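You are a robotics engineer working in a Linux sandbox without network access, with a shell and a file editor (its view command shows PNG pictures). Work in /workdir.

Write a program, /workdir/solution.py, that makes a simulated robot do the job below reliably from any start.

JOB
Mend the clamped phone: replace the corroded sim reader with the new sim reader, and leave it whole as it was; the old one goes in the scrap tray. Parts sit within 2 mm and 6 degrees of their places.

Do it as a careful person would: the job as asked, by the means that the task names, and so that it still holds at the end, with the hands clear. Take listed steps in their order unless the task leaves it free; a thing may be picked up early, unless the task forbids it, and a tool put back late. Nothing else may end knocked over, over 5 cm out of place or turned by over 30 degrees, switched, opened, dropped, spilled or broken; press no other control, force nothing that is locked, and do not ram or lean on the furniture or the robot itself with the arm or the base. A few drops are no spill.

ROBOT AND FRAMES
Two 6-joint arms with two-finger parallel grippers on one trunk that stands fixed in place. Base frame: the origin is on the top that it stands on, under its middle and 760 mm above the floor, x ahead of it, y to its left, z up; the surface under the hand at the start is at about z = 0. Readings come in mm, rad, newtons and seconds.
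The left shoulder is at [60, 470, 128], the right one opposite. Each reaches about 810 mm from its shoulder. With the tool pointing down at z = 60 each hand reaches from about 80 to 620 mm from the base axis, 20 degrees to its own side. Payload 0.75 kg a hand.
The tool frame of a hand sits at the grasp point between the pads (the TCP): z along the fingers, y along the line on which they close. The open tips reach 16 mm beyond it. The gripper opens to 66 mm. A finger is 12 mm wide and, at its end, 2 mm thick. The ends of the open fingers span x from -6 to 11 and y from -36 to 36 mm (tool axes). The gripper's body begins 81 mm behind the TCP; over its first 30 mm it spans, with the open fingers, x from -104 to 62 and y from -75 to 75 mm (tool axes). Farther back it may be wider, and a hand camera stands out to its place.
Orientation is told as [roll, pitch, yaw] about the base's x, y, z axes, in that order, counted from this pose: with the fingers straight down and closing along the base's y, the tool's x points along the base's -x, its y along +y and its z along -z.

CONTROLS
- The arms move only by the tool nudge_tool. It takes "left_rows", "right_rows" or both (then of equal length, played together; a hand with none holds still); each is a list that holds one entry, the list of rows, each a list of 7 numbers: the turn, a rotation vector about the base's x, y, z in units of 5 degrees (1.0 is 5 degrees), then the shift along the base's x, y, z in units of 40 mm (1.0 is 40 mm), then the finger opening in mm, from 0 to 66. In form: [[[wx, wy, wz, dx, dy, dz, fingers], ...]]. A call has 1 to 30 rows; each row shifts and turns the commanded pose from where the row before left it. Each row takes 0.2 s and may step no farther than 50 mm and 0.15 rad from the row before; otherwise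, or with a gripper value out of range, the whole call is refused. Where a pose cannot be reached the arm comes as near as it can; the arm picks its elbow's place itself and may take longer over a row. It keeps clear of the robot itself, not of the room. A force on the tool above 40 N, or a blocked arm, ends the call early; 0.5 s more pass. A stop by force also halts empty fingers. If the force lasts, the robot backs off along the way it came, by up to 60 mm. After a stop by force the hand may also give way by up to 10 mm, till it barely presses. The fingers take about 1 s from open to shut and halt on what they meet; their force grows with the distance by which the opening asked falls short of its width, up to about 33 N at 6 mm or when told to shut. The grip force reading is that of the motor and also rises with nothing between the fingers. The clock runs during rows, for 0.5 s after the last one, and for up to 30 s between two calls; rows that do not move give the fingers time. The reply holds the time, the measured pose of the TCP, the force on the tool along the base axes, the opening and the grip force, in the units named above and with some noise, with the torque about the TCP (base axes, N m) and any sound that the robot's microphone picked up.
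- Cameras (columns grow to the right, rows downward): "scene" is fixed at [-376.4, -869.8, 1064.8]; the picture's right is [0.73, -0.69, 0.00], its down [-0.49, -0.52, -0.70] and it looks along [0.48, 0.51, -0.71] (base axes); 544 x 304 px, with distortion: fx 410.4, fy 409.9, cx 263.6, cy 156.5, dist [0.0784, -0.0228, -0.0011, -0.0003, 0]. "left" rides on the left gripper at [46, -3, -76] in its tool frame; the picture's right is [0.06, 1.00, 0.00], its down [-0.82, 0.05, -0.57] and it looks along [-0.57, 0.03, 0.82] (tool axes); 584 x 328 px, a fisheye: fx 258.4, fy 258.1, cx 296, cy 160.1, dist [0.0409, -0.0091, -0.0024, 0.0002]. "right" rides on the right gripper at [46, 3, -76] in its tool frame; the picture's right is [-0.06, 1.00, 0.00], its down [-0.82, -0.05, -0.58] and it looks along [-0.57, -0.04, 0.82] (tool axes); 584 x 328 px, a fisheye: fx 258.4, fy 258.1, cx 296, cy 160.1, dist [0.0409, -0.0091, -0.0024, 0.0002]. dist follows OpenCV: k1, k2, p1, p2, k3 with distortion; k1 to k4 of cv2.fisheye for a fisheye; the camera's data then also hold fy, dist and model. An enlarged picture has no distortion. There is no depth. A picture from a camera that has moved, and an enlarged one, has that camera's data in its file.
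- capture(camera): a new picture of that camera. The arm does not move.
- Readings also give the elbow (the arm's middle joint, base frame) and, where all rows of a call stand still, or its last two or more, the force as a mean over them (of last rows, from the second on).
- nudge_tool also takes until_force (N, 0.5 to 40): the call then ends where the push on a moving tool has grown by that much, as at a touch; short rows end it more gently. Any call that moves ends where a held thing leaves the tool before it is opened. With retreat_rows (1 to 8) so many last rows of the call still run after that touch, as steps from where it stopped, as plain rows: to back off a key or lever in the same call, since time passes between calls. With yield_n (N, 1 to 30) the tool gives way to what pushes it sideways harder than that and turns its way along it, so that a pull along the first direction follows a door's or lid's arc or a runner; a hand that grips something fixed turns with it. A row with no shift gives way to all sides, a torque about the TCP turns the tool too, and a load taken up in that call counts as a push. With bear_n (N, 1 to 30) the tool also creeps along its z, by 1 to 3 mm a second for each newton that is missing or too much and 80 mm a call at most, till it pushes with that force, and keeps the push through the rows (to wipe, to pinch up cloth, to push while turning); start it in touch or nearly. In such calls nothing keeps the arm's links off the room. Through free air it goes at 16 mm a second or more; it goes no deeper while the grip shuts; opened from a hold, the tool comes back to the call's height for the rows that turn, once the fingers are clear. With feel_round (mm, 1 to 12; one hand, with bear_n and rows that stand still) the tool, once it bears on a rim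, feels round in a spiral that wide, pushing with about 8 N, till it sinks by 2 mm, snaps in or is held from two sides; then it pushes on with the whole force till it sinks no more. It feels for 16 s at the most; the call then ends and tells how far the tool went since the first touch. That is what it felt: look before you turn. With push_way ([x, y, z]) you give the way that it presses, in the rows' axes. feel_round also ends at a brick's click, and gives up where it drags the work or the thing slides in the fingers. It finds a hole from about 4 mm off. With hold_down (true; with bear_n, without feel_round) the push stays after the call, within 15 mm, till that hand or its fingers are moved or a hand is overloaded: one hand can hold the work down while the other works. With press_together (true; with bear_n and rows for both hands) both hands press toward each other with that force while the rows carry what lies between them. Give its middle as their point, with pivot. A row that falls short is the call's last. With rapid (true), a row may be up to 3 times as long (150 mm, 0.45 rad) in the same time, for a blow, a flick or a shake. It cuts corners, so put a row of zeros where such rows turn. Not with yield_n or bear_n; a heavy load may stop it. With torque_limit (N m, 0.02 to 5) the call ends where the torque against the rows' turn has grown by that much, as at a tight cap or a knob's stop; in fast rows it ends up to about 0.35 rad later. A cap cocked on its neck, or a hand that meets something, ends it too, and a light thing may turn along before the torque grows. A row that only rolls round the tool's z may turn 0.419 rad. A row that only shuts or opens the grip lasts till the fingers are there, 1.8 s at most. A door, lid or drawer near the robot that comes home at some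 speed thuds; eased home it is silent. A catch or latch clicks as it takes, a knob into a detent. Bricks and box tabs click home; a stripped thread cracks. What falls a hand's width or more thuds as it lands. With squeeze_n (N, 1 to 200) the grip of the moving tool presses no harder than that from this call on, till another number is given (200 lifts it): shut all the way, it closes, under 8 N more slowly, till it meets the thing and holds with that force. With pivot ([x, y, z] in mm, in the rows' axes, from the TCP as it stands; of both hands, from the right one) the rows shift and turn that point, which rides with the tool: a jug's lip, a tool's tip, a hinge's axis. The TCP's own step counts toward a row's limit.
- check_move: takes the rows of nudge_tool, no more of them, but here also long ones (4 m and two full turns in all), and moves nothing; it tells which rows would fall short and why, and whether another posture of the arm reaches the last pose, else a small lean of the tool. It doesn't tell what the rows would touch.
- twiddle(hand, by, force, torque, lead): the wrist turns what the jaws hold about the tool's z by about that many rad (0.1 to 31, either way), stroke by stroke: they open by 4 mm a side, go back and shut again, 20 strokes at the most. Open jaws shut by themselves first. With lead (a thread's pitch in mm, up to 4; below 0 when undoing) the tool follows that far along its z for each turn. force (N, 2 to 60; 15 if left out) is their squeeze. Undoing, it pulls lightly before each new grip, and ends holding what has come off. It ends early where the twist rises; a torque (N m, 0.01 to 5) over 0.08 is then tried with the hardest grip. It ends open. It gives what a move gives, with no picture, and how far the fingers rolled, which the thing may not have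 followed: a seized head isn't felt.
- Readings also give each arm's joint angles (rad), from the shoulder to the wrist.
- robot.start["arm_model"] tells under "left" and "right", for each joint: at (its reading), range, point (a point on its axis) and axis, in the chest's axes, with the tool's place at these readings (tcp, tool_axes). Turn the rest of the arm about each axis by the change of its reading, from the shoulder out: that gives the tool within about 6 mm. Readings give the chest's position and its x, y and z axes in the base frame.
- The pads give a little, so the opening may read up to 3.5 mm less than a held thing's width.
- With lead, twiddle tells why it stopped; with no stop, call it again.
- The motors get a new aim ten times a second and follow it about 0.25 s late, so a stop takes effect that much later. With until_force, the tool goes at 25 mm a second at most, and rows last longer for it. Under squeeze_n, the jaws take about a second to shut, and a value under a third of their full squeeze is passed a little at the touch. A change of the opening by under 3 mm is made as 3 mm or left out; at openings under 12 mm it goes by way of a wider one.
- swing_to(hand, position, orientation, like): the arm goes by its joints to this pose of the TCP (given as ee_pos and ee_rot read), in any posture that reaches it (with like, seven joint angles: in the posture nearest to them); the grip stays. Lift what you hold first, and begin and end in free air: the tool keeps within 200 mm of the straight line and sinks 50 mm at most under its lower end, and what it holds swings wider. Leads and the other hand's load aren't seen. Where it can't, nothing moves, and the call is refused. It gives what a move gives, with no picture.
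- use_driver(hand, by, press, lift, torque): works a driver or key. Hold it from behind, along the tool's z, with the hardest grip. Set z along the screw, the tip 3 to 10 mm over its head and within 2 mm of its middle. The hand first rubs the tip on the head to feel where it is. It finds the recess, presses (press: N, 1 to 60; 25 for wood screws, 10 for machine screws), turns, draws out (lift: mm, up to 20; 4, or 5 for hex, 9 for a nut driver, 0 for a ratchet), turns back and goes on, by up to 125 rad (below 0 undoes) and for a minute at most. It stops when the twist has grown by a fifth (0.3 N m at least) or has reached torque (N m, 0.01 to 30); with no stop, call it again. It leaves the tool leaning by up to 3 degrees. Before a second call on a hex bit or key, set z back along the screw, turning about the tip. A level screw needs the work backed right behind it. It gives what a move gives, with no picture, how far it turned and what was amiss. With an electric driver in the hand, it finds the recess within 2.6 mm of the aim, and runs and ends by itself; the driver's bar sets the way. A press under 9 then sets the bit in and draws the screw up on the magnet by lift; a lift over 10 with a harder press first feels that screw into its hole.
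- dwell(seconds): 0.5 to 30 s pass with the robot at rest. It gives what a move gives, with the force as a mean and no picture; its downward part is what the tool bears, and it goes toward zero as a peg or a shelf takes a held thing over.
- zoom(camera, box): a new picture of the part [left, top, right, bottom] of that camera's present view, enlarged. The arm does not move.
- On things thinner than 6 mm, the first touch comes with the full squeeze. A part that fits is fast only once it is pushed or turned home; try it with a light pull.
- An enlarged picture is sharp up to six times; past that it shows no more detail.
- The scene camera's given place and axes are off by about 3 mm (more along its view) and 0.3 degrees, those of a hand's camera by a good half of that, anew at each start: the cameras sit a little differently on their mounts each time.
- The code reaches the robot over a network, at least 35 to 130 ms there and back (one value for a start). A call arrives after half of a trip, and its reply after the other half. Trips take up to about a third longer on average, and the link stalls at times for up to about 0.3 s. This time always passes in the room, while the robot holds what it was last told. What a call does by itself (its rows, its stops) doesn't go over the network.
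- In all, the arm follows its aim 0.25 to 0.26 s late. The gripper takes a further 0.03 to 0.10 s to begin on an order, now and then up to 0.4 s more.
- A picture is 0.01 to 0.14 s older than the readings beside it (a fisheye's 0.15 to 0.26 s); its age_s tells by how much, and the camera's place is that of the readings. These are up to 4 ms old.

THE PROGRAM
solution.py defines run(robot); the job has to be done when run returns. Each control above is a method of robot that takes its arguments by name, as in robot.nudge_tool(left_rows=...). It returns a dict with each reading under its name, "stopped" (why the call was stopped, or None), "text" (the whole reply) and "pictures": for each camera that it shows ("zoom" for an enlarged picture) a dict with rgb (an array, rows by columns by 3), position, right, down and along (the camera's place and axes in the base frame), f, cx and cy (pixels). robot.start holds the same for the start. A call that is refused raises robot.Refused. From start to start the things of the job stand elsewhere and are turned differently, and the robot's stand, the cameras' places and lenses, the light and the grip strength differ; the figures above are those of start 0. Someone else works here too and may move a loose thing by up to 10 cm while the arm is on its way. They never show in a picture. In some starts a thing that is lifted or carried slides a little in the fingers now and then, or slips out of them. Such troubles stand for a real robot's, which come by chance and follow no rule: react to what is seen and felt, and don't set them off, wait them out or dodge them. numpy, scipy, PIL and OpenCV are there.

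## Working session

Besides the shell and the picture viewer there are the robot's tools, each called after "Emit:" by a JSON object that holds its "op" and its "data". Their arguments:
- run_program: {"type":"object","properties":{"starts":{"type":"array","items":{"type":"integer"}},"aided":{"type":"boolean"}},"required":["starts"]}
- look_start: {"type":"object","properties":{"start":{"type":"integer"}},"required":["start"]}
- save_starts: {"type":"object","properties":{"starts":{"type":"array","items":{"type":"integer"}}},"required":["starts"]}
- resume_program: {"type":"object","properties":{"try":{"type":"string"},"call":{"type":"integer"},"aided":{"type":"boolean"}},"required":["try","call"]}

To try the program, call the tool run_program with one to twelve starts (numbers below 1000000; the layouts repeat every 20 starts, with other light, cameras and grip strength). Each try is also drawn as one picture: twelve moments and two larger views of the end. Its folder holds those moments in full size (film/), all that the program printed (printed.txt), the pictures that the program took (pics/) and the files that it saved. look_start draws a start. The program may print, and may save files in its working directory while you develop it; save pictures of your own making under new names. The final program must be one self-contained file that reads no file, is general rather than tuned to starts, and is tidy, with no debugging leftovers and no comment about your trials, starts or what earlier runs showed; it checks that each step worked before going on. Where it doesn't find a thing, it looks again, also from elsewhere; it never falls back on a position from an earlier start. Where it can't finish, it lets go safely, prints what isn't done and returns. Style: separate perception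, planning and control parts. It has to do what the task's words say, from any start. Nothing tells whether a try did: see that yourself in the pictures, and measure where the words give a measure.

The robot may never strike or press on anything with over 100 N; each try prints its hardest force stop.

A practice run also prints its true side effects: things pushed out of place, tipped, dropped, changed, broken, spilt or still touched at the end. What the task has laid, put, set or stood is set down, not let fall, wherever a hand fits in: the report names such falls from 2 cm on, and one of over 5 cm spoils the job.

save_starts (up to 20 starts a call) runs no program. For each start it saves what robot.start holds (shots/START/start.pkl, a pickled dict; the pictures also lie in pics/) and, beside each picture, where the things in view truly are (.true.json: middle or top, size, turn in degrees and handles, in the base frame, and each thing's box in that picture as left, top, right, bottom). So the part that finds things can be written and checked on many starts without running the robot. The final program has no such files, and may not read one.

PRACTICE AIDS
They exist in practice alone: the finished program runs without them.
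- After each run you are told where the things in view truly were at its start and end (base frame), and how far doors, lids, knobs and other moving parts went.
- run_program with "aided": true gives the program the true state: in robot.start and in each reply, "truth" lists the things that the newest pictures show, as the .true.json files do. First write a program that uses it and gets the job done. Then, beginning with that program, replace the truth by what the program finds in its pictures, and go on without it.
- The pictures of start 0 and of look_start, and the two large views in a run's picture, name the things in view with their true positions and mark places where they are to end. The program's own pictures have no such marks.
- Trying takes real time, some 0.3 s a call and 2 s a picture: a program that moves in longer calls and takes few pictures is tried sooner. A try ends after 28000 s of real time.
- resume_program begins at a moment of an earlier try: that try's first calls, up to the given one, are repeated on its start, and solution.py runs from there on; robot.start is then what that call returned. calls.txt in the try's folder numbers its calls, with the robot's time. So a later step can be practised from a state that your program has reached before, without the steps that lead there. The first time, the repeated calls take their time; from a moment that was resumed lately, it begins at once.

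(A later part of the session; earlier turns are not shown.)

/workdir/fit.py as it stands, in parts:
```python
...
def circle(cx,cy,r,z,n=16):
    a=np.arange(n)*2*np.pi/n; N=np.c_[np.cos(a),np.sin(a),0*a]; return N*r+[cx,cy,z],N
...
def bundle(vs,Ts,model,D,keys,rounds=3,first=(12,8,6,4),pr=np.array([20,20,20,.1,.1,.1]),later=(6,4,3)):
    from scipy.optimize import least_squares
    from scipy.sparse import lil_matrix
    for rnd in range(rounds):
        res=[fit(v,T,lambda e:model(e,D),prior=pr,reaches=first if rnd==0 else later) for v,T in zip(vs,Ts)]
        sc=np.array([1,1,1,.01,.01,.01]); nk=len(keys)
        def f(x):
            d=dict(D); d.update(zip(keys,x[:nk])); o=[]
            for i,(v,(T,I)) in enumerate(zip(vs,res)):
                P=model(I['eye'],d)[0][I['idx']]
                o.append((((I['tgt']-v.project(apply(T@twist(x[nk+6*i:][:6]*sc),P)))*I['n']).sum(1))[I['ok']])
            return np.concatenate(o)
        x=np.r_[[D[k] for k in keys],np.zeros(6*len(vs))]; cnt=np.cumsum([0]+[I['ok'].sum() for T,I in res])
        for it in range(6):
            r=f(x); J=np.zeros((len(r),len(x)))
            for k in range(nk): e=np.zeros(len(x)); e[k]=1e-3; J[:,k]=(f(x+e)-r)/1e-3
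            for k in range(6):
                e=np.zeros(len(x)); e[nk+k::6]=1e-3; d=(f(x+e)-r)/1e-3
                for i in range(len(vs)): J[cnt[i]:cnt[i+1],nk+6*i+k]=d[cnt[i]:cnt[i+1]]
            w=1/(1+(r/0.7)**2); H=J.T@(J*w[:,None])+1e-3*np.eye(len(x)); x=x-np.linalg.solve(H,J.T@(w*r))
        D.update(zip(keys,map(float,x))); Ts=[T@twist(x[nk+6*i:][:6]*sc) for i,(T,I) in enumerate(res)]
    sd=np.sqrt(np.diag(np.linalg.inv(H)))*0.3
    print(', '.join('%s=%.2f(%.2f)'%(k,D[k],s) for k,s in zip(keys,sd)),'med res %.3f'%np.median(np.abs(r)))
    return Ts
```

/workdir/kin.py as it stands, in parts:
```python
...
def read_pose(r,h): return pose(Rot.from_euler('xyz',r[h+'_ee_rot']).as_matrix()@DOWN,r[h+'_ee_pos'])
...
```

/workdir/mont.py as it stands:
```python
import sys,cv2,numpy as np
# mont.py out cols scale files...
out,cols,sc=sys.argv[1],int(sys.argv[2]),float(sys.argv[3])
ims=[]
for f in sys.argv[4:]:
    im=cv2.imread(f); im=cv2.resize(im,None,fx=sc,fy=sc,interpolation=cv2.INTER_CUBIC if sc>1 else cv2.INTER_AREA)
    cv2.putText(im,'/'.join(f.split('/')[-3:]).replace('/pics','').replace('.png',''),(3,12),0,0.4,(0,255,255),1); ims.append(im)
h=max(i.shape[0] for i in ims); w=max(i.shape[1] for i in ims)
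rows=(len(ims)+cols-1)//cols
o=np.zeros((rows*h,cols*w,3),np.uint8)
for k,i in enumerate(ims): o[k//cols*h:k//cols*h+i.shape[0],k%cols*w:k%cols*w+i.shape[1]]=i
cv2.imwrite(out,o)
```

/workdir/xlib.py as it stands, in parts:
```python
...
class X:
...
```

View /workdir/pics/a.png

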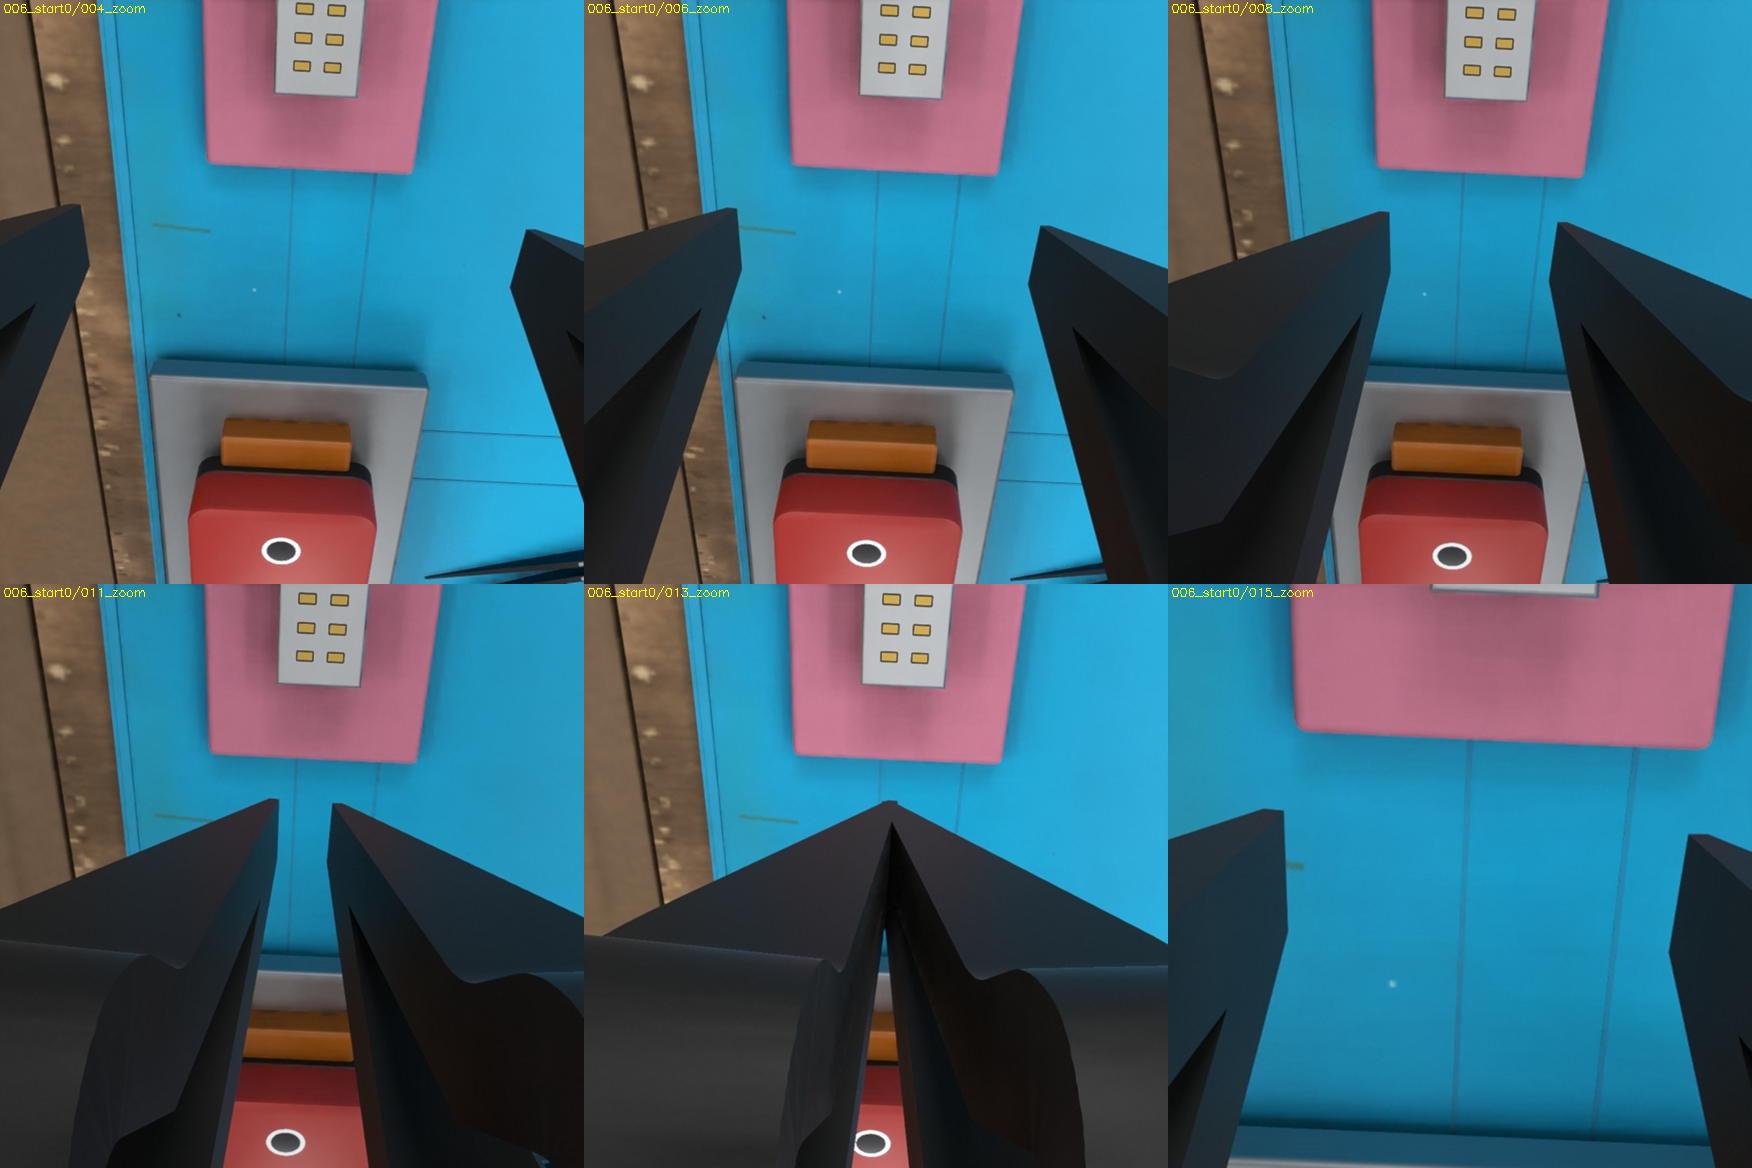

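```bash
cd /workdir; python3 mont.py pics/a.png 2 1.2 $(ls runs/007_start0/pics/*zoom.png | tail -2)
```

```text
(no output)
```

View /workdir/pics/a.png

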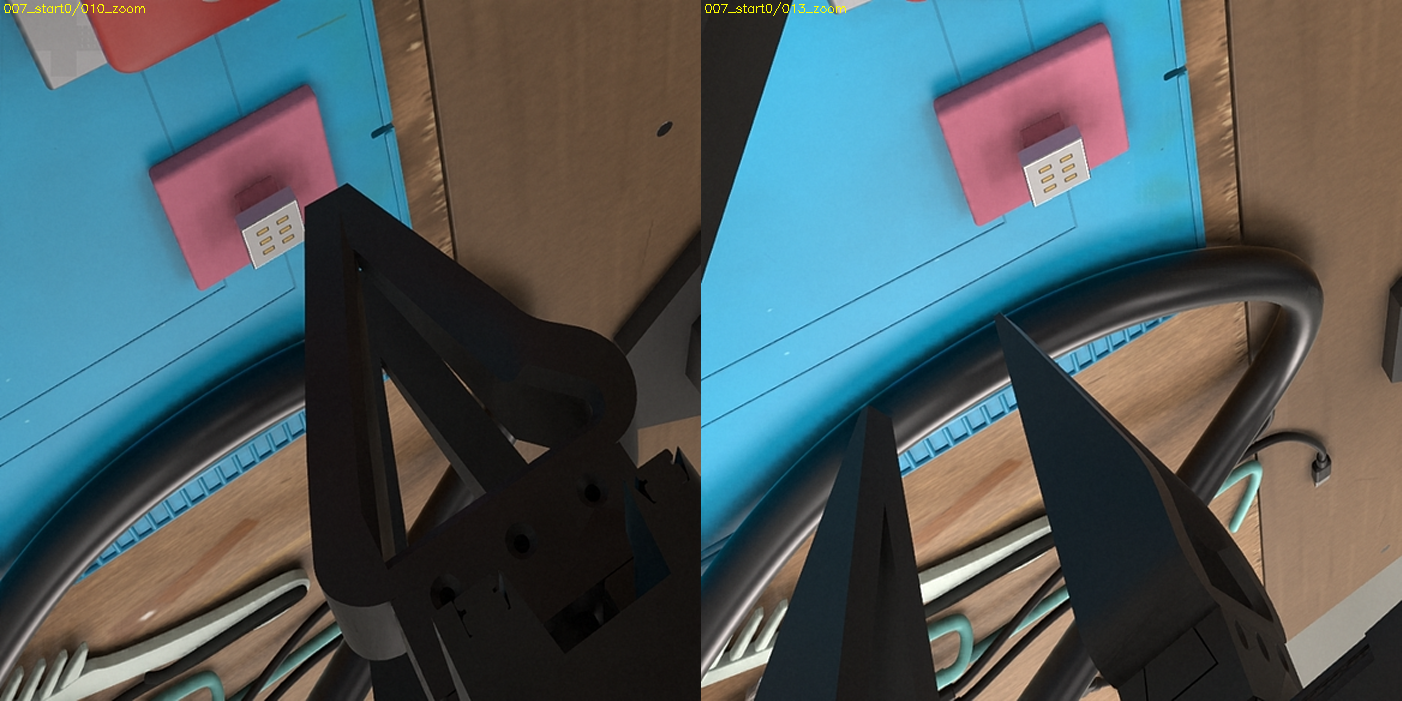

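```bash
cd /workdir
mkdir -p src; cat > src/00_head.py <<'EOF'
"""Replace the corroded SIM reader of a clamped phone with a new one.

The cover and the battery come off and are laid aside, the old reader goes into the scrap tray, and the new
reader, the battery and the cover are pressed home. The arms' readings are several degrees off, so every
grip and every fit is aimed by matching models of the parts to the hand cameras' pictures.

Lengths are in mm, angles in rad, forces in N; a pose is a 4 x 4 matrix.
"""
from dataclasses import dataclass

import cv2
import numpy as np
from scipy.ndimage import gaussian_filter1d
from scipy.spatial.transform import Rotation

EOF
cat > src/10_geometry.py <<'EOF'

# ======================================================================================================
# Geometry
# ======================================================================================================

UP = np.array([0.0, 0.0, 1.0])
POINTING_DOWN = np.diag([-1.0, 1.0, -1.0])


def rot(vector):
    """The rotation matrix of a rotation vector."""
    return cv2.Rodrigues(np.asarray(vector, float))[0]


def rotvec(matrix):
    return Rotation.from_matrix(matrix).as_rotvec()


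def pose(rotation=None, position=(0, 0, 0)):
    result = np.eye(4)
    if rotation is not None:
        result[:3, :3] = rotation
    result[:3, 3] = position
    return result


def flat_pose(x, y, z, yaw):
    return pose(rot(UP * yaw), (x, y, z))


def shift(x=0.0, y=0.0, z=0.0):
    return pose(None, (x, y, z))


def inv(a):
    return pose(a[:3, :3].T, -a[:3, :3].T @ a[:3, 3])


def apply(a, points):
    return np.asarray(points, float) @ a[:3, :3].T + a[:3, 3]


def from_step(step):
    """The pose made of a shift and a rotation vector."""
    return pose(rot(step[3:]), step[:3])


def to_step(a):
    return np.r_[a[:3, 3], rotvec(a[:3, :3])]


def gap(goal, now):
    """The shift and the turn, along the outer axes, that lead from one pose to another."""
    return np.r_[goal[:3, 3] - now[:3, 3], rotvec(goal[:3, :3] @ now[:3, :3].T)]


def moved(a, step):
    return pose(rot(step[3:]) @ a[:3, :3], a[:3, 3] + step[:3])


def yaw_of(a):
    return np.arctan2(a[1, 0], a[0, 0])


def tilt_of(a):
    return np.arccos(np.clip(a[2, 2], -1, 1))


def wrapped(angle, period=2 * np.pi):
    return (angle + period / 2) % period - period / 2


def unit(vectors):
    return vectors / (np.linalg.norm(vectors, axis=-1, keepdims=True) + 1e-12)

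EOF
cat > src/20_tracking.py <<'EOF'

# ======================================================================================================
# Perception: pictures and edge matching
# ======================================================================================================

class View:
    """A picture with its lens, a fisheye or a pinhole. `camera` is its pose as the robot reads it."""

    def __init__(self, picture):
        self.rgb = np.asarray(picture["rgb"], np.float32)
        self.focal = np.array([picture["f"], picture.get("fy", picture["f"])])
        self.centre = np.array([picture["cx"], picture["cy"]])
        self.fisheye = np.array(picture["dist"]) if picture.get("model") == "fisheye" else None
        axes = np.array([picture["right"], picture["down"], picture["along"]]).T
        self.camera = pose(Rotation.from_matrix(axes).as_matrix(), picture["position"])
        self.size = np.array(self.rgb.shape[1::-1])
        self.blind = np.zeros(self.rgb.shape[:2], np.uint8)

    def _stretch(self, angle):
        return 1 + sum(k * angle ** (2 * i + 2) for i, k in enumerate(self.fisheye))

    def project(self, points):
        points = np.asarray(points, float)
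        if self.fisheye is None:
            return points[..., :2] / np.maximum(points[..., 2:], 1e-3) * self.focal + self.centre
        radius = np.maximum(np.hypot(points[..., 0], points[..., 1]), 1e-9)
        angle = np.arctan2(radius, points[..., 2])
        return points[..., :2] * (angle * self._stretch(angle) / radius)[..., None] * self.focal + self.centre

    def rays(self, pixels):
        flat = (np.asarray(pixels, float) - self.centre) / self.focal
        if self.fisheye is None:
            return unit(np.concatenate([flat, np.ones_like(flat[..., :1])], -1))
        radius = np.maximum(np.linalg.norm(flat, axis=-1, keepdims=True), 1e-9)
        angle = radius
        for _ in range(8):
            angle = radius / self._stretch(angle)
        return np.concatenate([flat * np.sin(angle) / radius, np.cos(angle)], -1)

    def colours(self, pixels):
        pixels = np.asarray(pixels, np.float32)
        grid = pixels if pixels.ndim == 3 else pixels[None]
        found = cv2.remap(self.rgb, grid, None, cv2.INTER_LINEAR, borderMode=cv2.BORDER_REPLICATE)
        return found if pixels.ndim == 3 else found[0]

    def shows(self, pixels):
        """Which pixels lie in the picture and are not covered."""
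        inside = np.all((pixels > 3) & (pixels < self.size - 4), axis=-1)
        at = np.clip(np.round(pixels), 0, self.size - 1).astype(int)
        return inside & (self.blind[at[..., 1], at[..., 0]] == 0)

    def cover(self, corners, margin=3):
        """Marks what a convex body, given by its corners in the camera's frame, hides."""
        share = np.linspace(0, 1, 7)[:, None, None, None]
        between = (corners[None, :, None] * share + corners[None, None] * (1 - share)).reshape(-1, 3)
        hull = cv2.convexHull(np.clip(self.project(between[between[:, 2] > 5]), -5000, 5000).astype(np.int32))
        cv2.fillConvexPoly(self.blind, hull, 1)
        cv2.polylines(self.blind, [hull], True, 1, 2 * margin)


class Edges:
    """Samples along a model's edges: place, direction along, direction outward, and the mix of red, green
    and blue that falls off outward."""

    def __init__(self, points, along, outward, tint):
        self.points = np.asarray(points, float).reshape(-1, 3)
        self.along, self.outward, self.tint = (np.broadcast_to(np.asarray(a, float), self.points.shape)
                                               for a in (along, outward, tint))

    def _arrays(self):
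        return self.points, self.along, self.outward, self.tint

    def __len__(self):
        return len(self.points)

    def __getitem__(self, chosen):
        return Edges(*(a[chosen] for a in self._arrays()))

    def __add__(self, other):
        return Edges(*(np.vstack(pair) for pair in zip(self._arrays(), other._arrays())))

    def facing(self, eye):
        return ((eye - self.points) * self.outward).sum(1) > 0

    def silhouette(self, eye, foot):
        """Of an upright body's top outline: where a side is in view, its foot bounds the body instead."""
        points = self.points.copy()
        points[self.facing(eye), 2] = foot
        return Edges(points, self.along, self.outward, self.tint)

    def unhidden(self, eye, boxes):
        """The samples whose line of sight passes none of the boxes, each a pair of opposite corners."""
        sight = eye - self.points
        sight = np.where(np.abs(sight) < 1e-9, 1e-9, sight)
        seen = np.ones(len(self), bool)
        for corners in boxes:
            crossings = (np.array(corners, float)[:, None] - self.points) / sight
            enters, leaves = np.maximum(crossings.min(0).max(1), 0), crossings.max(0).min(1)
            seen &= (leaves - enters) * np.linalg.norm(sight, axis=1) < 0.3
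        return self[seen]


def line(start, end, outward, tint, count):
    start, end = np.array(start, float), np.array(end, float)
    share = (np.arange(count)[:, None] + 0.5) / count
    return Edges(start + share * (end - start), unit(end - start), outward, tint)


def arc(x, y, z, radius, tint, count, begin=0.0, sweep=2 * np.pi):
    angles = begin + (np.arange(count) + 0.5) / count * sweep
    outward = np.c_[np.cos(angles), np.sin(angles), np.zeros(count)]
    return Edges(outward * radius + (x, y, z), np.cross(UP, outward), outward, tint)


def rectangle(half_x, half_y, z, tint, counts, x=0.0, y=0.0, radius=0.0):
    """A level outline; `counts` are the samples on a side along x and on a side along y."""
    run_x, run_y = half_x - radius, half_y - radius
    sides = [line((x - run_x, y + s * half_y, z), (x + run_x, y + s * half_y, z), (0, s, 0), tint, counts[0])
             + line((x + s * half_x, y - run_y, z), (x + s * half_x, y + run_y, z), (s, 0, 0), tint, counts[1])
             for s in (-1, 1)]
    if radius > 2:
        sides += [arc(x + sx * run_x, y + sy * run_y, z, radius, tint, 3, i * np.pi / 2, np.pi / 2)
                  for i, (sx, sy) in enumerate([(1, 1), (-1, 1), (-1, -1), (1, -1)])]
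    return sum(sides[1:], sides[0])


@dataclass
class Match:
    """A model's pose in the camera's frame, how sure it is, and how much of the model the picture bears out."""
    pose: np.ndarray
    information: np.ndarray
    agreeing: int
    share: float


def find_edges(view, at, edges, reach):
    """Seeks each edge across its expected line. Gives the places found, the lines' normals, and which hold."""
    pixels = view.project(apply(at, edges.points))
    tangent = unit(view.project(apply(at, edges.points + 0.1 * edges.along)) - pixels)
    normal = np.c_[tangent[:, 1], -tangent[:, 0]]
    outward = view.project(apply(at, edges.points + 0.1 * edges.outward)) - pixels
    normal *= np.sign((normal * outward).sum(1))[:, None]
    offsets = np.arange(-reach - 3, reach + 3.01, 0.5)
    track = pixels[:, None] + offsets[None, :, None] * normal[:, None]
    profile = sum(view.colours(track + aside * tangent[:, None]) for aside in (-1.5, 0, 1.5)) / 3
    fall = -2 * gaussian_filter1d((profile * edges.tint[:, None]).sum(-1), 2, axis=1, order=1)
    peaks = np.zeros(fall.shape, bool)
    peaks[:, 1:-1] = (fall[:, 1:-1] >= fall[:, :-2]) & (fall[:, 1:-1] > fall[:, 2:])
    peaks &= view.shows(track) & (np.abs(offsets) <= reach)
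    worth = np.where(peaks, fall, 0) * (1 - 0.6 * (offsets / (reach + 3)) ** 2)
    best, rows = np.clip(worth.argmax(1), 1, len(offsets) - 2), np.arange(len(edges))
    before, peak, after = (fall[rows, best + i] for i in (-1, 0, 1))
    offset = offsets[best] + 0.25 * np.clip((before - after) / np.minimum(before - 2 * peak + after, -1e-6), -2, 2)
    in_view = view.shows(pixels)
    return pixels + offset[:, None] * normal, normal, in_view & (worth.max(1) > 2.0), in_view


def match_edges(view, guess, model, spread, reaches):
    """Fits a model's pose to a picture from coarse to fine.

    `model(eye, fine)` gives the edges seen from a place in the model's frame; `spread` tells how far the
    pose may lie from the guess along and about the model's axes; `reaches` are the search widths in pixels.
    """
    at, prior = guess, np.diag(1 / np.square(spread))
    probes = np.diag([1e-2] * 3 + [1e-4] * 3)
    for reach in reaches:
        edges = model(inv(at)[:3, 3], reach <= 4)
        found, normal, holds, in_view = find_edges(view, at, edges, reach)
        for scale in np.array([2, 2, 1, 1, 1]) * max(reach / 3, 1.0):
            pixels = view.project(apply(at, edges.points))
            miss = ((found - pixels) * normal).sum(1)
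            slope = np.array([((view.project(apply(at @ from_step(p), edges.points)) - pixels) * normal).sum(1)
                              / p.sum() for p in probes]).T
            weight = holds / (1 + (miss / scale) ** 2) ** 2 / (0.4 * reach) ** 2
            information = slope.T @ (slope * weight[:, None])
            pull = slope.T @ (weight * miss) + prior @ to_step(inv(at) @ guess)
            at = at @ from_step(np.linalg.solve(information + prior, pull))
    agreeing = holds & (np.abs(miss) < 1.5)
    return Match(at, information, int(agreeing.sum()), agreeing.sum() / max(in_view.sum(), 1))

EOF
cat > dev.py <<'EOF'
import glob,json,pickle,os
for _f in sorted(glob.glob('/workdir/src/[0-9]*.py')): exec(compile(open(_f).read(),_f,'exec'))
np.set_printoptions(precision=2,suppress=True,linewidth=200)
def load(f):
    p=json.load(open(f.replace('.png','.json'))); p['rgb']=cv2.imread(f)[:,:,::-1].copy(); v=View(p); v.name=f; return v
def draw(v,T,model,sc=1.0,im=None):
    if im is None:
        im=v.rgb[:,:,::-1].astype(np.uint8).copy(); cs,_=cv2.findContours(v.blind,cv2.RETR_LIST,cv2.CHAIN_APPROX_SIMPLE); cv2.drawContours(im,cs,-1,(255,255,0),1)
        im=cv2.resize(im,None,fx=sc,fy=sc,interpolation=cv2.INTER_CUBIC)
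    e=model(inv(T)[:3,3],True); f,n,ok,iv=find_edges(v,T,e,3); u=v.project(apply(T,e.points)); g=ok&(np.abs(((f-u)*n).sum(1))<1.5)
    for p,a,b,c in zip(u,g,ok,iv):
        if c: cv2.circle(im,tuple(int(k*16) for k in (p+.5)*sc-.5),20,(0,255,0) if a else (0,255,255) if b else (255,0,255),-1,cv2.LINE_AA,4)
    return im
def tile(ims,cols,out='pics/a.png',sc=1):
    h=max(i.shape[0] for i in ims);w=max(i.shape[1] for i in ims)
    ims=[cv2.copyMakeBorder(i,0,h-i.shape[0],0,w-i.shape[1],0) for i in ims]
    ims=list(ims)+[np.zeros_like(ims[0])]*(-len(ims)%cols)
    o=np.vstack([np.hstack(ims[i:i+cols]) for i in range(0,len(ims),cols)])
    cv2.imwrite(out,o if sc==1 else cv2.resize(o,None,fx=sc,fy=sc,interpolation=cv2.INTER_AREA))
def on_plane_(v,C,uv,z):
    d=v.rays(uv)@C[:3,:3].T; return C[:3,3]+d*((z-C[2,3])/d[...,2])[...,None]
def bundle(vs,Ts,models,D,keys,reaches=(8,5,3,3),spread=np.array([20,20,20,.1,.1,.1])):
    """models[i](eye,fine,D) must give the same samples for nearby D (visibility from frozen D0)"""
    nk=len(keys); sc=np.array([1,1,1,.01,.01,.01])
    if callable(models): models=[models]*len(vs)
    for reach in reaches:
        obs=[]
        for v,T,m in zip(vs,Ts,models):
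            eye=inv(T)[:3,3]; e=m(eye,reach<=4,D); f,n,ok,_=find_edges(v,T,e,reach)
            dP=[]
            for k in keys:
                for st in (1e-5,-1e-5,1e-8):
                    e2=m(eye,reach<=4,{**D,k:D[k]+st})
                    if len(e2)==len(e): break
                dP.append((e2.points-e.points)/st)
            obs.append((e.points[ok],np.array(dP)[:,ok],f[ok],n[ok]))
        def fn(x): return np.concatenate([((f-v.project(apply(T@from_step(x[nk+6*i:][:6]*sc),P+np.tensordot(x[:nk],dP,1))))*n).sum(1) for i,(v,T,(P,dP,f,n)) in enumerate(zip(vs,Ts,obs))])
        x=np.zeros(nk+6*len(vs)); cnt=np.cumsum([0]+[len(o[0]) for o in obs]); pr=np.r_[np.full(nk,1e-3),np.tile(.25*(sc/spread)**2,len(vs))]
        for it in range(6):
            r=fn(x); J=np.zeros((len(r),len(x)))
            for k in range(nk): e=np.zeros(len(x)); e[k]=1e-3; J[:,k]=(fn(x+e)-r)/1e-3
            for k in range(6):
                e=np.zeros(len(x)); e[nk+k::6]=1e-3; d=(fn(x+e)-r)/1e-3
                for i in range(len(vs)): J[cnt[i]:cnt[i+1],nk+6*i+k]=d[cnt[i]:cnt[i+1]]
            w=1/(1+(r/max(reach/4,.6))**2); H=J.T@(J*w[:,None])+np.diag(pr); x=x-np.linalg.solve(H,J.T@(w*r)+pr*x)
        for k,d in zip(keys,x): D[k]=float(D[k]+d)
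        Ts=[T@from_step(x[nk+6*i:][:6]*sc) for i,T in enumerate(Ts)]
    sd=np.sqrt(np.diag(np.linalg.inv(H)))*0.4
    print(', '.join('%s=%.2f(%.2f)'%(k,D[k],s) for k,s in zip(keys,sd)),'med res %.3f'%np.median(np.abs(r)))
    return Ts
EOF
cat > m2.py <<'EOF'
from dev import *
from kin import read_pose
fs=sorted(glob.glob('runs/006_start0/pics/*zoom.png')); ws=[65.9,45,24.8,7.9,0,30]
st=pickle.load(open('shots/0/start.pkl','rb')); X=inv(read_pose(st,'left'))@View(st['pictures']['left']).camera
# hand-picked corners (A left, B left, A right, B right)
pick={0:[(80,205),(89,266),(527,230),(510,287)],1:[(152,209),(157,269),(457,226),(444,284)],2:[(221,212),(222,272),(390,223),(381,281)],3:[(278,215),(277,275),(333,219),(327,278)],5:[(115,226),(120,347),(521,250),(501,368)]}
from scipy.optimize import least_squares
vs=[load(f) for f in fs]
def r(x):
    o=[]
    for i,u in pick.items():
        w=ws[i]/2+x[5]; P=[(x[0],x[4]-w,x[1]),(x[2],x[4]-w,x[3]),(x[0],x[4]+w,x[1]),(x[2],x[4]+w,x[3])]
        o+=list((vs[i].project(apply(inv(X),P))-u).ravel())
    return o
s=least_squares(r,[6,16,-6,16,0,0]); print(s.x,np.abs(s.fun).max())
D=dict(xa=s.x[0],xb=s.x[2],z=(s.x[1]+s.x[3])/2,y0=s.x[4],e=s.x[5],kb=.1,ky=.02,th=1.5,ka=.4,ko=.45)
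def model(w):
    def m(eye,fine,D):
        out=[]
        for s in(-1,1):
            y=lambda a:D['y0']+s*(w/2+D['e']+a); z=D['z']; t=[0,-.5,-.5]
            out.append(line((D['xa']-1,y(0),z),(D['xb']+1,y(0),z),(0,-s,0),t,10))
            out.append(line((D['xb']-D['kb'],y(D['ky']),z-1),(D['xb']-20*D['kb'],y(20*D['ky']),z-20),(-1,-s,0),t,10))
            out.append(line((D['xa']+D['ka'],y(D['th']+D['ko']),z-1),(D['xa']+20*D['ka'],y(D['th']+20*D['ko']),z-20),(1,0,0),t,10))
            out.append(line((D['xa'],y(.3),z),(D['xa'],y(1.0),z),(1,0,0),t,2))
        return sum(out[1:],out[0])
    return m
use=[0,1,2,3,5]
Ts=bundle([vs[i] for i in use],[inv(X)]*5,[model(ws[i]) for i in use],D,list(D),reaches=(30,20,12,8,5,3,3),spread=np.array([1e-3]*3+[1e-5]*3))
tile([draw(vs[i],inv(X),lambda e,f:model(ws[i])(e,f,D))[150:450] for i in (0,2,5)],3)
print(D)
EOF
python3 m2.py
```

```text
[ 7.06 13.99 -3.   14.27  1.72 -0.02] 1.9683679133057979
xa=7.02(0.03), xb=-3.01(0.05), z=14.31(0.05), y0=1.70(0.00), e=-0.05(0.01), kb=0.35(0.01), ky=0.10(0.00), th=0.06(0.04), ka=0.14(0.00), ko=-0.41(0.00) med res 0.254
{'xa': 7.016121851831963, 'xb': -3.0102686497513225, 'z': 14.305589030121094, 'y0': 1.7002201143126672, 'e': -0.0548233295121899, 'kb': 0.35497315766117726, 'ky': 0.09871939095893238, 'th': 0.05898662097739131, 'ka': 0.13874465793028615, 'ko': -0.41358922988646385}
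```

View /workdir/pics/a.png

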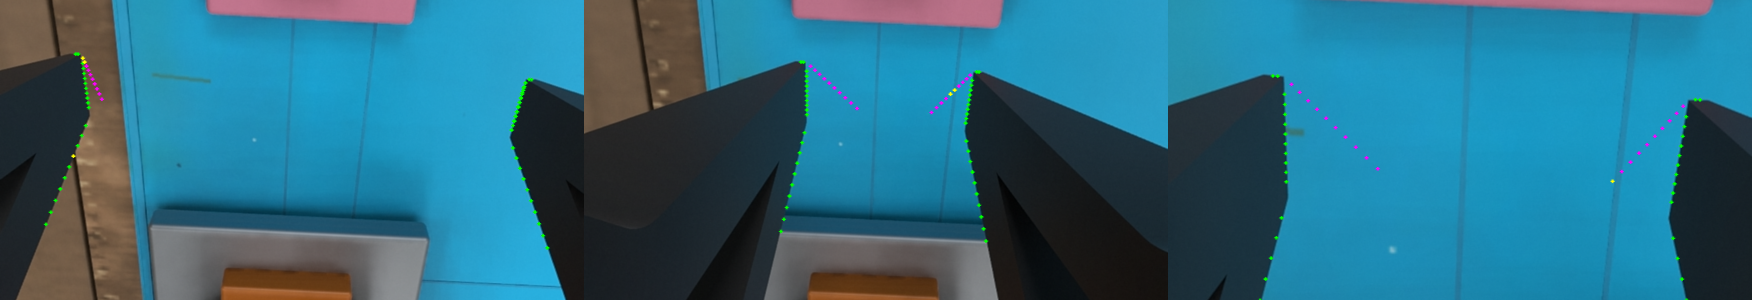

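```bash
cd /workdir; python3 - <<'EOF'
s=open('m2.py').read()
s=s.replace("kb=.1,ky=.02,th=1.5,ka=.4,ko=.45)","kb=.35,ky=.1,th=1.5,ka=.35,ko=.5)").replace("z-20),(1,0,0),t,10)","z-20),(1,0.3*s,1),t,10)")
s=s.replace("use=[0,1,2,3,5]","""use=[0,1,2,3,5]
pk={0:[(0,226),(584,247)],1:[(0,247),(584,273)],2:[(0,283),(584,300)],3:[(0,324),(584,333)]}
def r2(x):
    o=[]
    for i,u in pk.items():
        for sg,p in zip((-1,1),u):
            y=D['y0']+sg*(ws[i]/2+1.5); a,b=vs[i].project(apply(inv(X),[(D['xa'],y,D['z']),(D['xa']+20*x[0],y+sg*20*x[1],D['z']-20)])); t=unit(b-a); o.append(t[0]*(p[1]-a[1])-t[1]*(p[0]-a[0]))
    return o
s=least_squares(r2,[.35,.5]); print(s.x,s.fun); D['ka'],D['ko']=s.x""").replace("(30,20,12,8,5,3,3)","(8,5,3,3)")
open('m2.py','w').write(s)
EOF
python3 m2.py
```

```text
[ 7.06 13.99 -3.   14.27  1.72 -0.02] 1.9683679133057979
[0.15 0.55] [-4.87  0.56  1.96  1.87  1.14 -1.2  -1.29 -0.69]
xa=7.02(0.03), xb=-3.00(0.05), z=14.30(0.05), y0=1.70(0.00), e=-0.06(0.01), kb=0.36(0.01), ky=0.10(0.00), th=1.61(0.05), ka=0.19(0.00), ko=0.47(0.01) med res 0.243
{'xa': 7.019357876096668, 'xb': -3.000491798910168, 'z': 14.295362206157726, 'y0': 1.6956083914325402, 'e': -0.055850665089964495, 'kb': 0.35546704117814076, 'ky': 0.09893688591408815, 'th': 1.6060090740570463, 'ka': 0.18738157284222565, 'ko': 0.47462552793244844}
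```

View /workdir/pics/a.png

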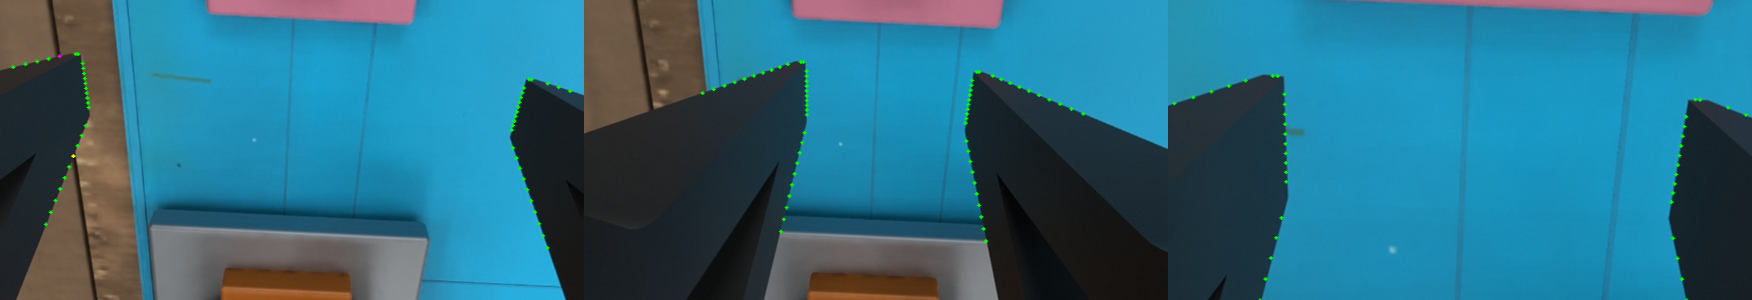

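```bash
cd /workdir; cat > an5.py <<'EOF'
from dev import *
from kin import read_pose
def fingers(w):
    out=[]
    for s in(-1,1):
        y=lambda a:s*(w/2-.05+a); t=[-.33,-.33,-.33]
        out.append(line((4,y(0),0),(-4,y(0),0),(0,-s,0),t,10))
        out.append(line((-5.36,y(.1),-1),(-12.1,y(2),-20),(-1,-s,0),t,12))
        out.append(line((5.19,y(2.08),-1),(8.75,y(11.1),-20),(1,.3*s,1),t,12))
    e=sum(out[1:],out[0]); return lambda eye,fine:e
for h in('left','right'):
  o=[]
  for s in range(20):
    st=pickle.load(open(f'shots/{s}/start.pkl','rb')); v=View(st['pictures'][h]); X=inv(read_pose(st,h))@v.camera
    m=match_edges(v,inv(X)@shift(1,0,16),fingers(st[h+'_gripper_width']),[2,2,2,.003,.003,.003],(10,8,6,4,3,3))
    T=X@m.pose; o.append(T[:3,3]); print(h,s,T[:3,3],np.degrees(rotvec(T[:3,:3])),m.agreeing,round(m.share,2),np.sqrt(np.diag(np.linalg.inv(m.information[:3,:3]))))
  print(np.median(o,0),np.std(o,0))
EOF
python3 an5.py
```

```text
left 0 [ 2.2   1.44 14.09] [ 0.04 -0.   -0.07] 62 0.91 [0.12 0.09 0.31]
left 1 [ 5.6  -0.49 17.49] [ 0.   -0.01  0.04] 66 0.97 [0.11 0.08 0.28]
left 2 [ 5.06 -0.19 13.4 ] [ 0.01 -0.01 -0.  ] 67 0.99 [0.1  0.08 0.25]
left 3 [ 4.48  0.07 16.68] [-0.06 -0.01  0.13] 65 0.96 [0.11 0.08 0.27]
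left 4 [ 3.36 -2.35 17.73] [ 0.05  0.01 -0.05] 65 0.96 [0.11 0.08 0.28]
left 5 [ 5.12  0.49 15.73] [ 0.03 -0.01 -0.06] 67 0.99 [0.11 0.08 0.27]
left 6 [ 3.81  0.02 14.99] [ 0.05 -0.01 -0.07] 68 1.0 [0.11 0.08 0.27]
left 7 [ 3.64 -0.11 17.63] [ 0.06 -0.01 -0.09] 67 0.99 [0.11 0.08 0.28]
left 8 [ 4.57 -2.44 15.41] [-0.07 -0.    0.16] 67 0.99 [0.11 0.08 0.28]
left 9 [ 4.21 -0.55 16.17] [-0.03 -0.    0.08] 65 0.96 [0.11 0.08 0.28]
left 10 [ 1.8  -0.97 20.82] [ 0.02  0.   -0.03] 66 0.97 [0.12 0.08 0.3 ]
left 11 [ 1.54  1.73 16.6 ] [-0.   -0.01  0.  ] 67 0.99 [0.11 0.08 0.27]
left 12 [ 5.92 -1.85 17.57] [-0.02 -0.01  0.05] 67 0.99 [0.11 0.08 0.27]
left 13 [ 1.24  0.85 16.01] [ 0.01 -0.   -0.  ] 64 0.94 [0.12 0.09 0.32]
left 14 [ 4.99 -1.33 11.62] [-0.06 -0.    0.14] 67 0.99 [0.1  0.08 0.25]
left 15 [ 2.83  1.79 17.87] [-0.03 -0.01  0.07] 63 0.93 [0.13 0.09 0.31]
left 16 [ 6.13 -2.13 16.53] [ 0.04 -0.01 -0.04] 66 0.97 [0.11 0.08 0.29]
left 17 [ 4.22  0.01 18.76] [ 0.1  -0.02 -0.19] 58 0.85 [0.14 0.11 0.39]
left 18 [ 3.69 -0.54 15.44] [ 0.04 -0.01 -0.05] 67 0.99 [0.11 0.08 0.27]
left 19 [ 4.39 -0.89 14.08] [ 0.01 -0.01 -0.01] 62 0.91 [0.12 0.09 0.29]
[ 4.22 -0.34 16.35] [1.39 1.23 2.  ]
right 0 [ 0.83 -0.62 18.23] [ 0.03 -0.   -0.05] 53 0.78 [0.13 0.09 0.33]
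right 1 [ 3.59  2.64 15.8 ] [-0.01 -0.01 -0.02] 45 0.66 [0.16 0.11 0.32]
right 2 [ 2.47  0.86 16.49] [ 0.02 -0.   -0.04] 62 0.91 [0.12 0.08 0.29]
right 3 [ 2.78 -0.84 16.04] [-0.01 -0.    0.02] 45 0.66 [0.14 0.1  0.35]
right 4 [ 4.27 -0.   14.89] [ 0.02 -0.01 -0.07] 50 0.74 [0.15 0.1  0.3 ]
right 5 [ 5.8   1.26 14.38] [ 0.   -0.   -0.02] 55 0.81 [0.12 0.09 0.3 ]
right 6 [ 4.08  0.17 12.78] [ 0.02 -0.01 -0.02] 55 0.81 [0.12 0.08 0.27]
right 7 [ 3.65  2.82 13.33] [ 0.06  0.01 -0.12] 62 0.91 [0.11 0.08 0.27]
right 8 [ 5.63 -0.75 16.03] [-0.05 -0.02  0.08] 55 0.81 [0.14 0.09 0.33]
right 9 [ 6.67  0.44 13.81] [-0.04 -0.01  0.06] 55 0.81 [0.12 0.09 0.33]
right 10 [ 4.7   0.88 14.81] [ 0.05 -0.01 -0.08] 56 0.82 [0.12 0.08 0.28]
right 11 [ 3.38 -0.03 16.67] [-0.   -0.01 -0.01] 54 0.79 [0.14 0.1  0.37]
right 12 [ 4.    1.01 15.82] [ 0.01 -0.01 -0.02] 65 0.96 [0.12 0.08 0.29]
right 13 [ 1.36  0.21 15.1 ] [ 0. -0. -0.] 65 0.96 [0.12 0.08 0.28]
right 14 [ 2.11  0.93 17.59] [-0.   -0.   -0.02] 51 0.75 [0.14 0.09 0.34]
right 15 [ 5.02  0.72 11.4 ] [-0.01 -0.01  0.01] 64 0.94 [0.11 0.08 0.25]
right 16 [ 5.27  0.83 17.42] [ 0.03 -0.01 -0.05] 55 0.81 [0.13 0.08 0.29]
right 17 [ 4.21  0.23 18.  ] [-0.04 -0.02  0.05] 46 0.68 [0.23 0.18 0.61]
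right 18 [ 4.12  1.15 16.94] [ 0.04 -0.01 -0.08] 60 0.88 [0.12 0.08 0.29]
right 19 [ 2.77  0.07 16.62] [-0.01  0.01  0.  ] 49 0.72 [0.14 0.09 0.34]
[ 4.04  0.58 15.93] [1.45 0.93 1.76]
```

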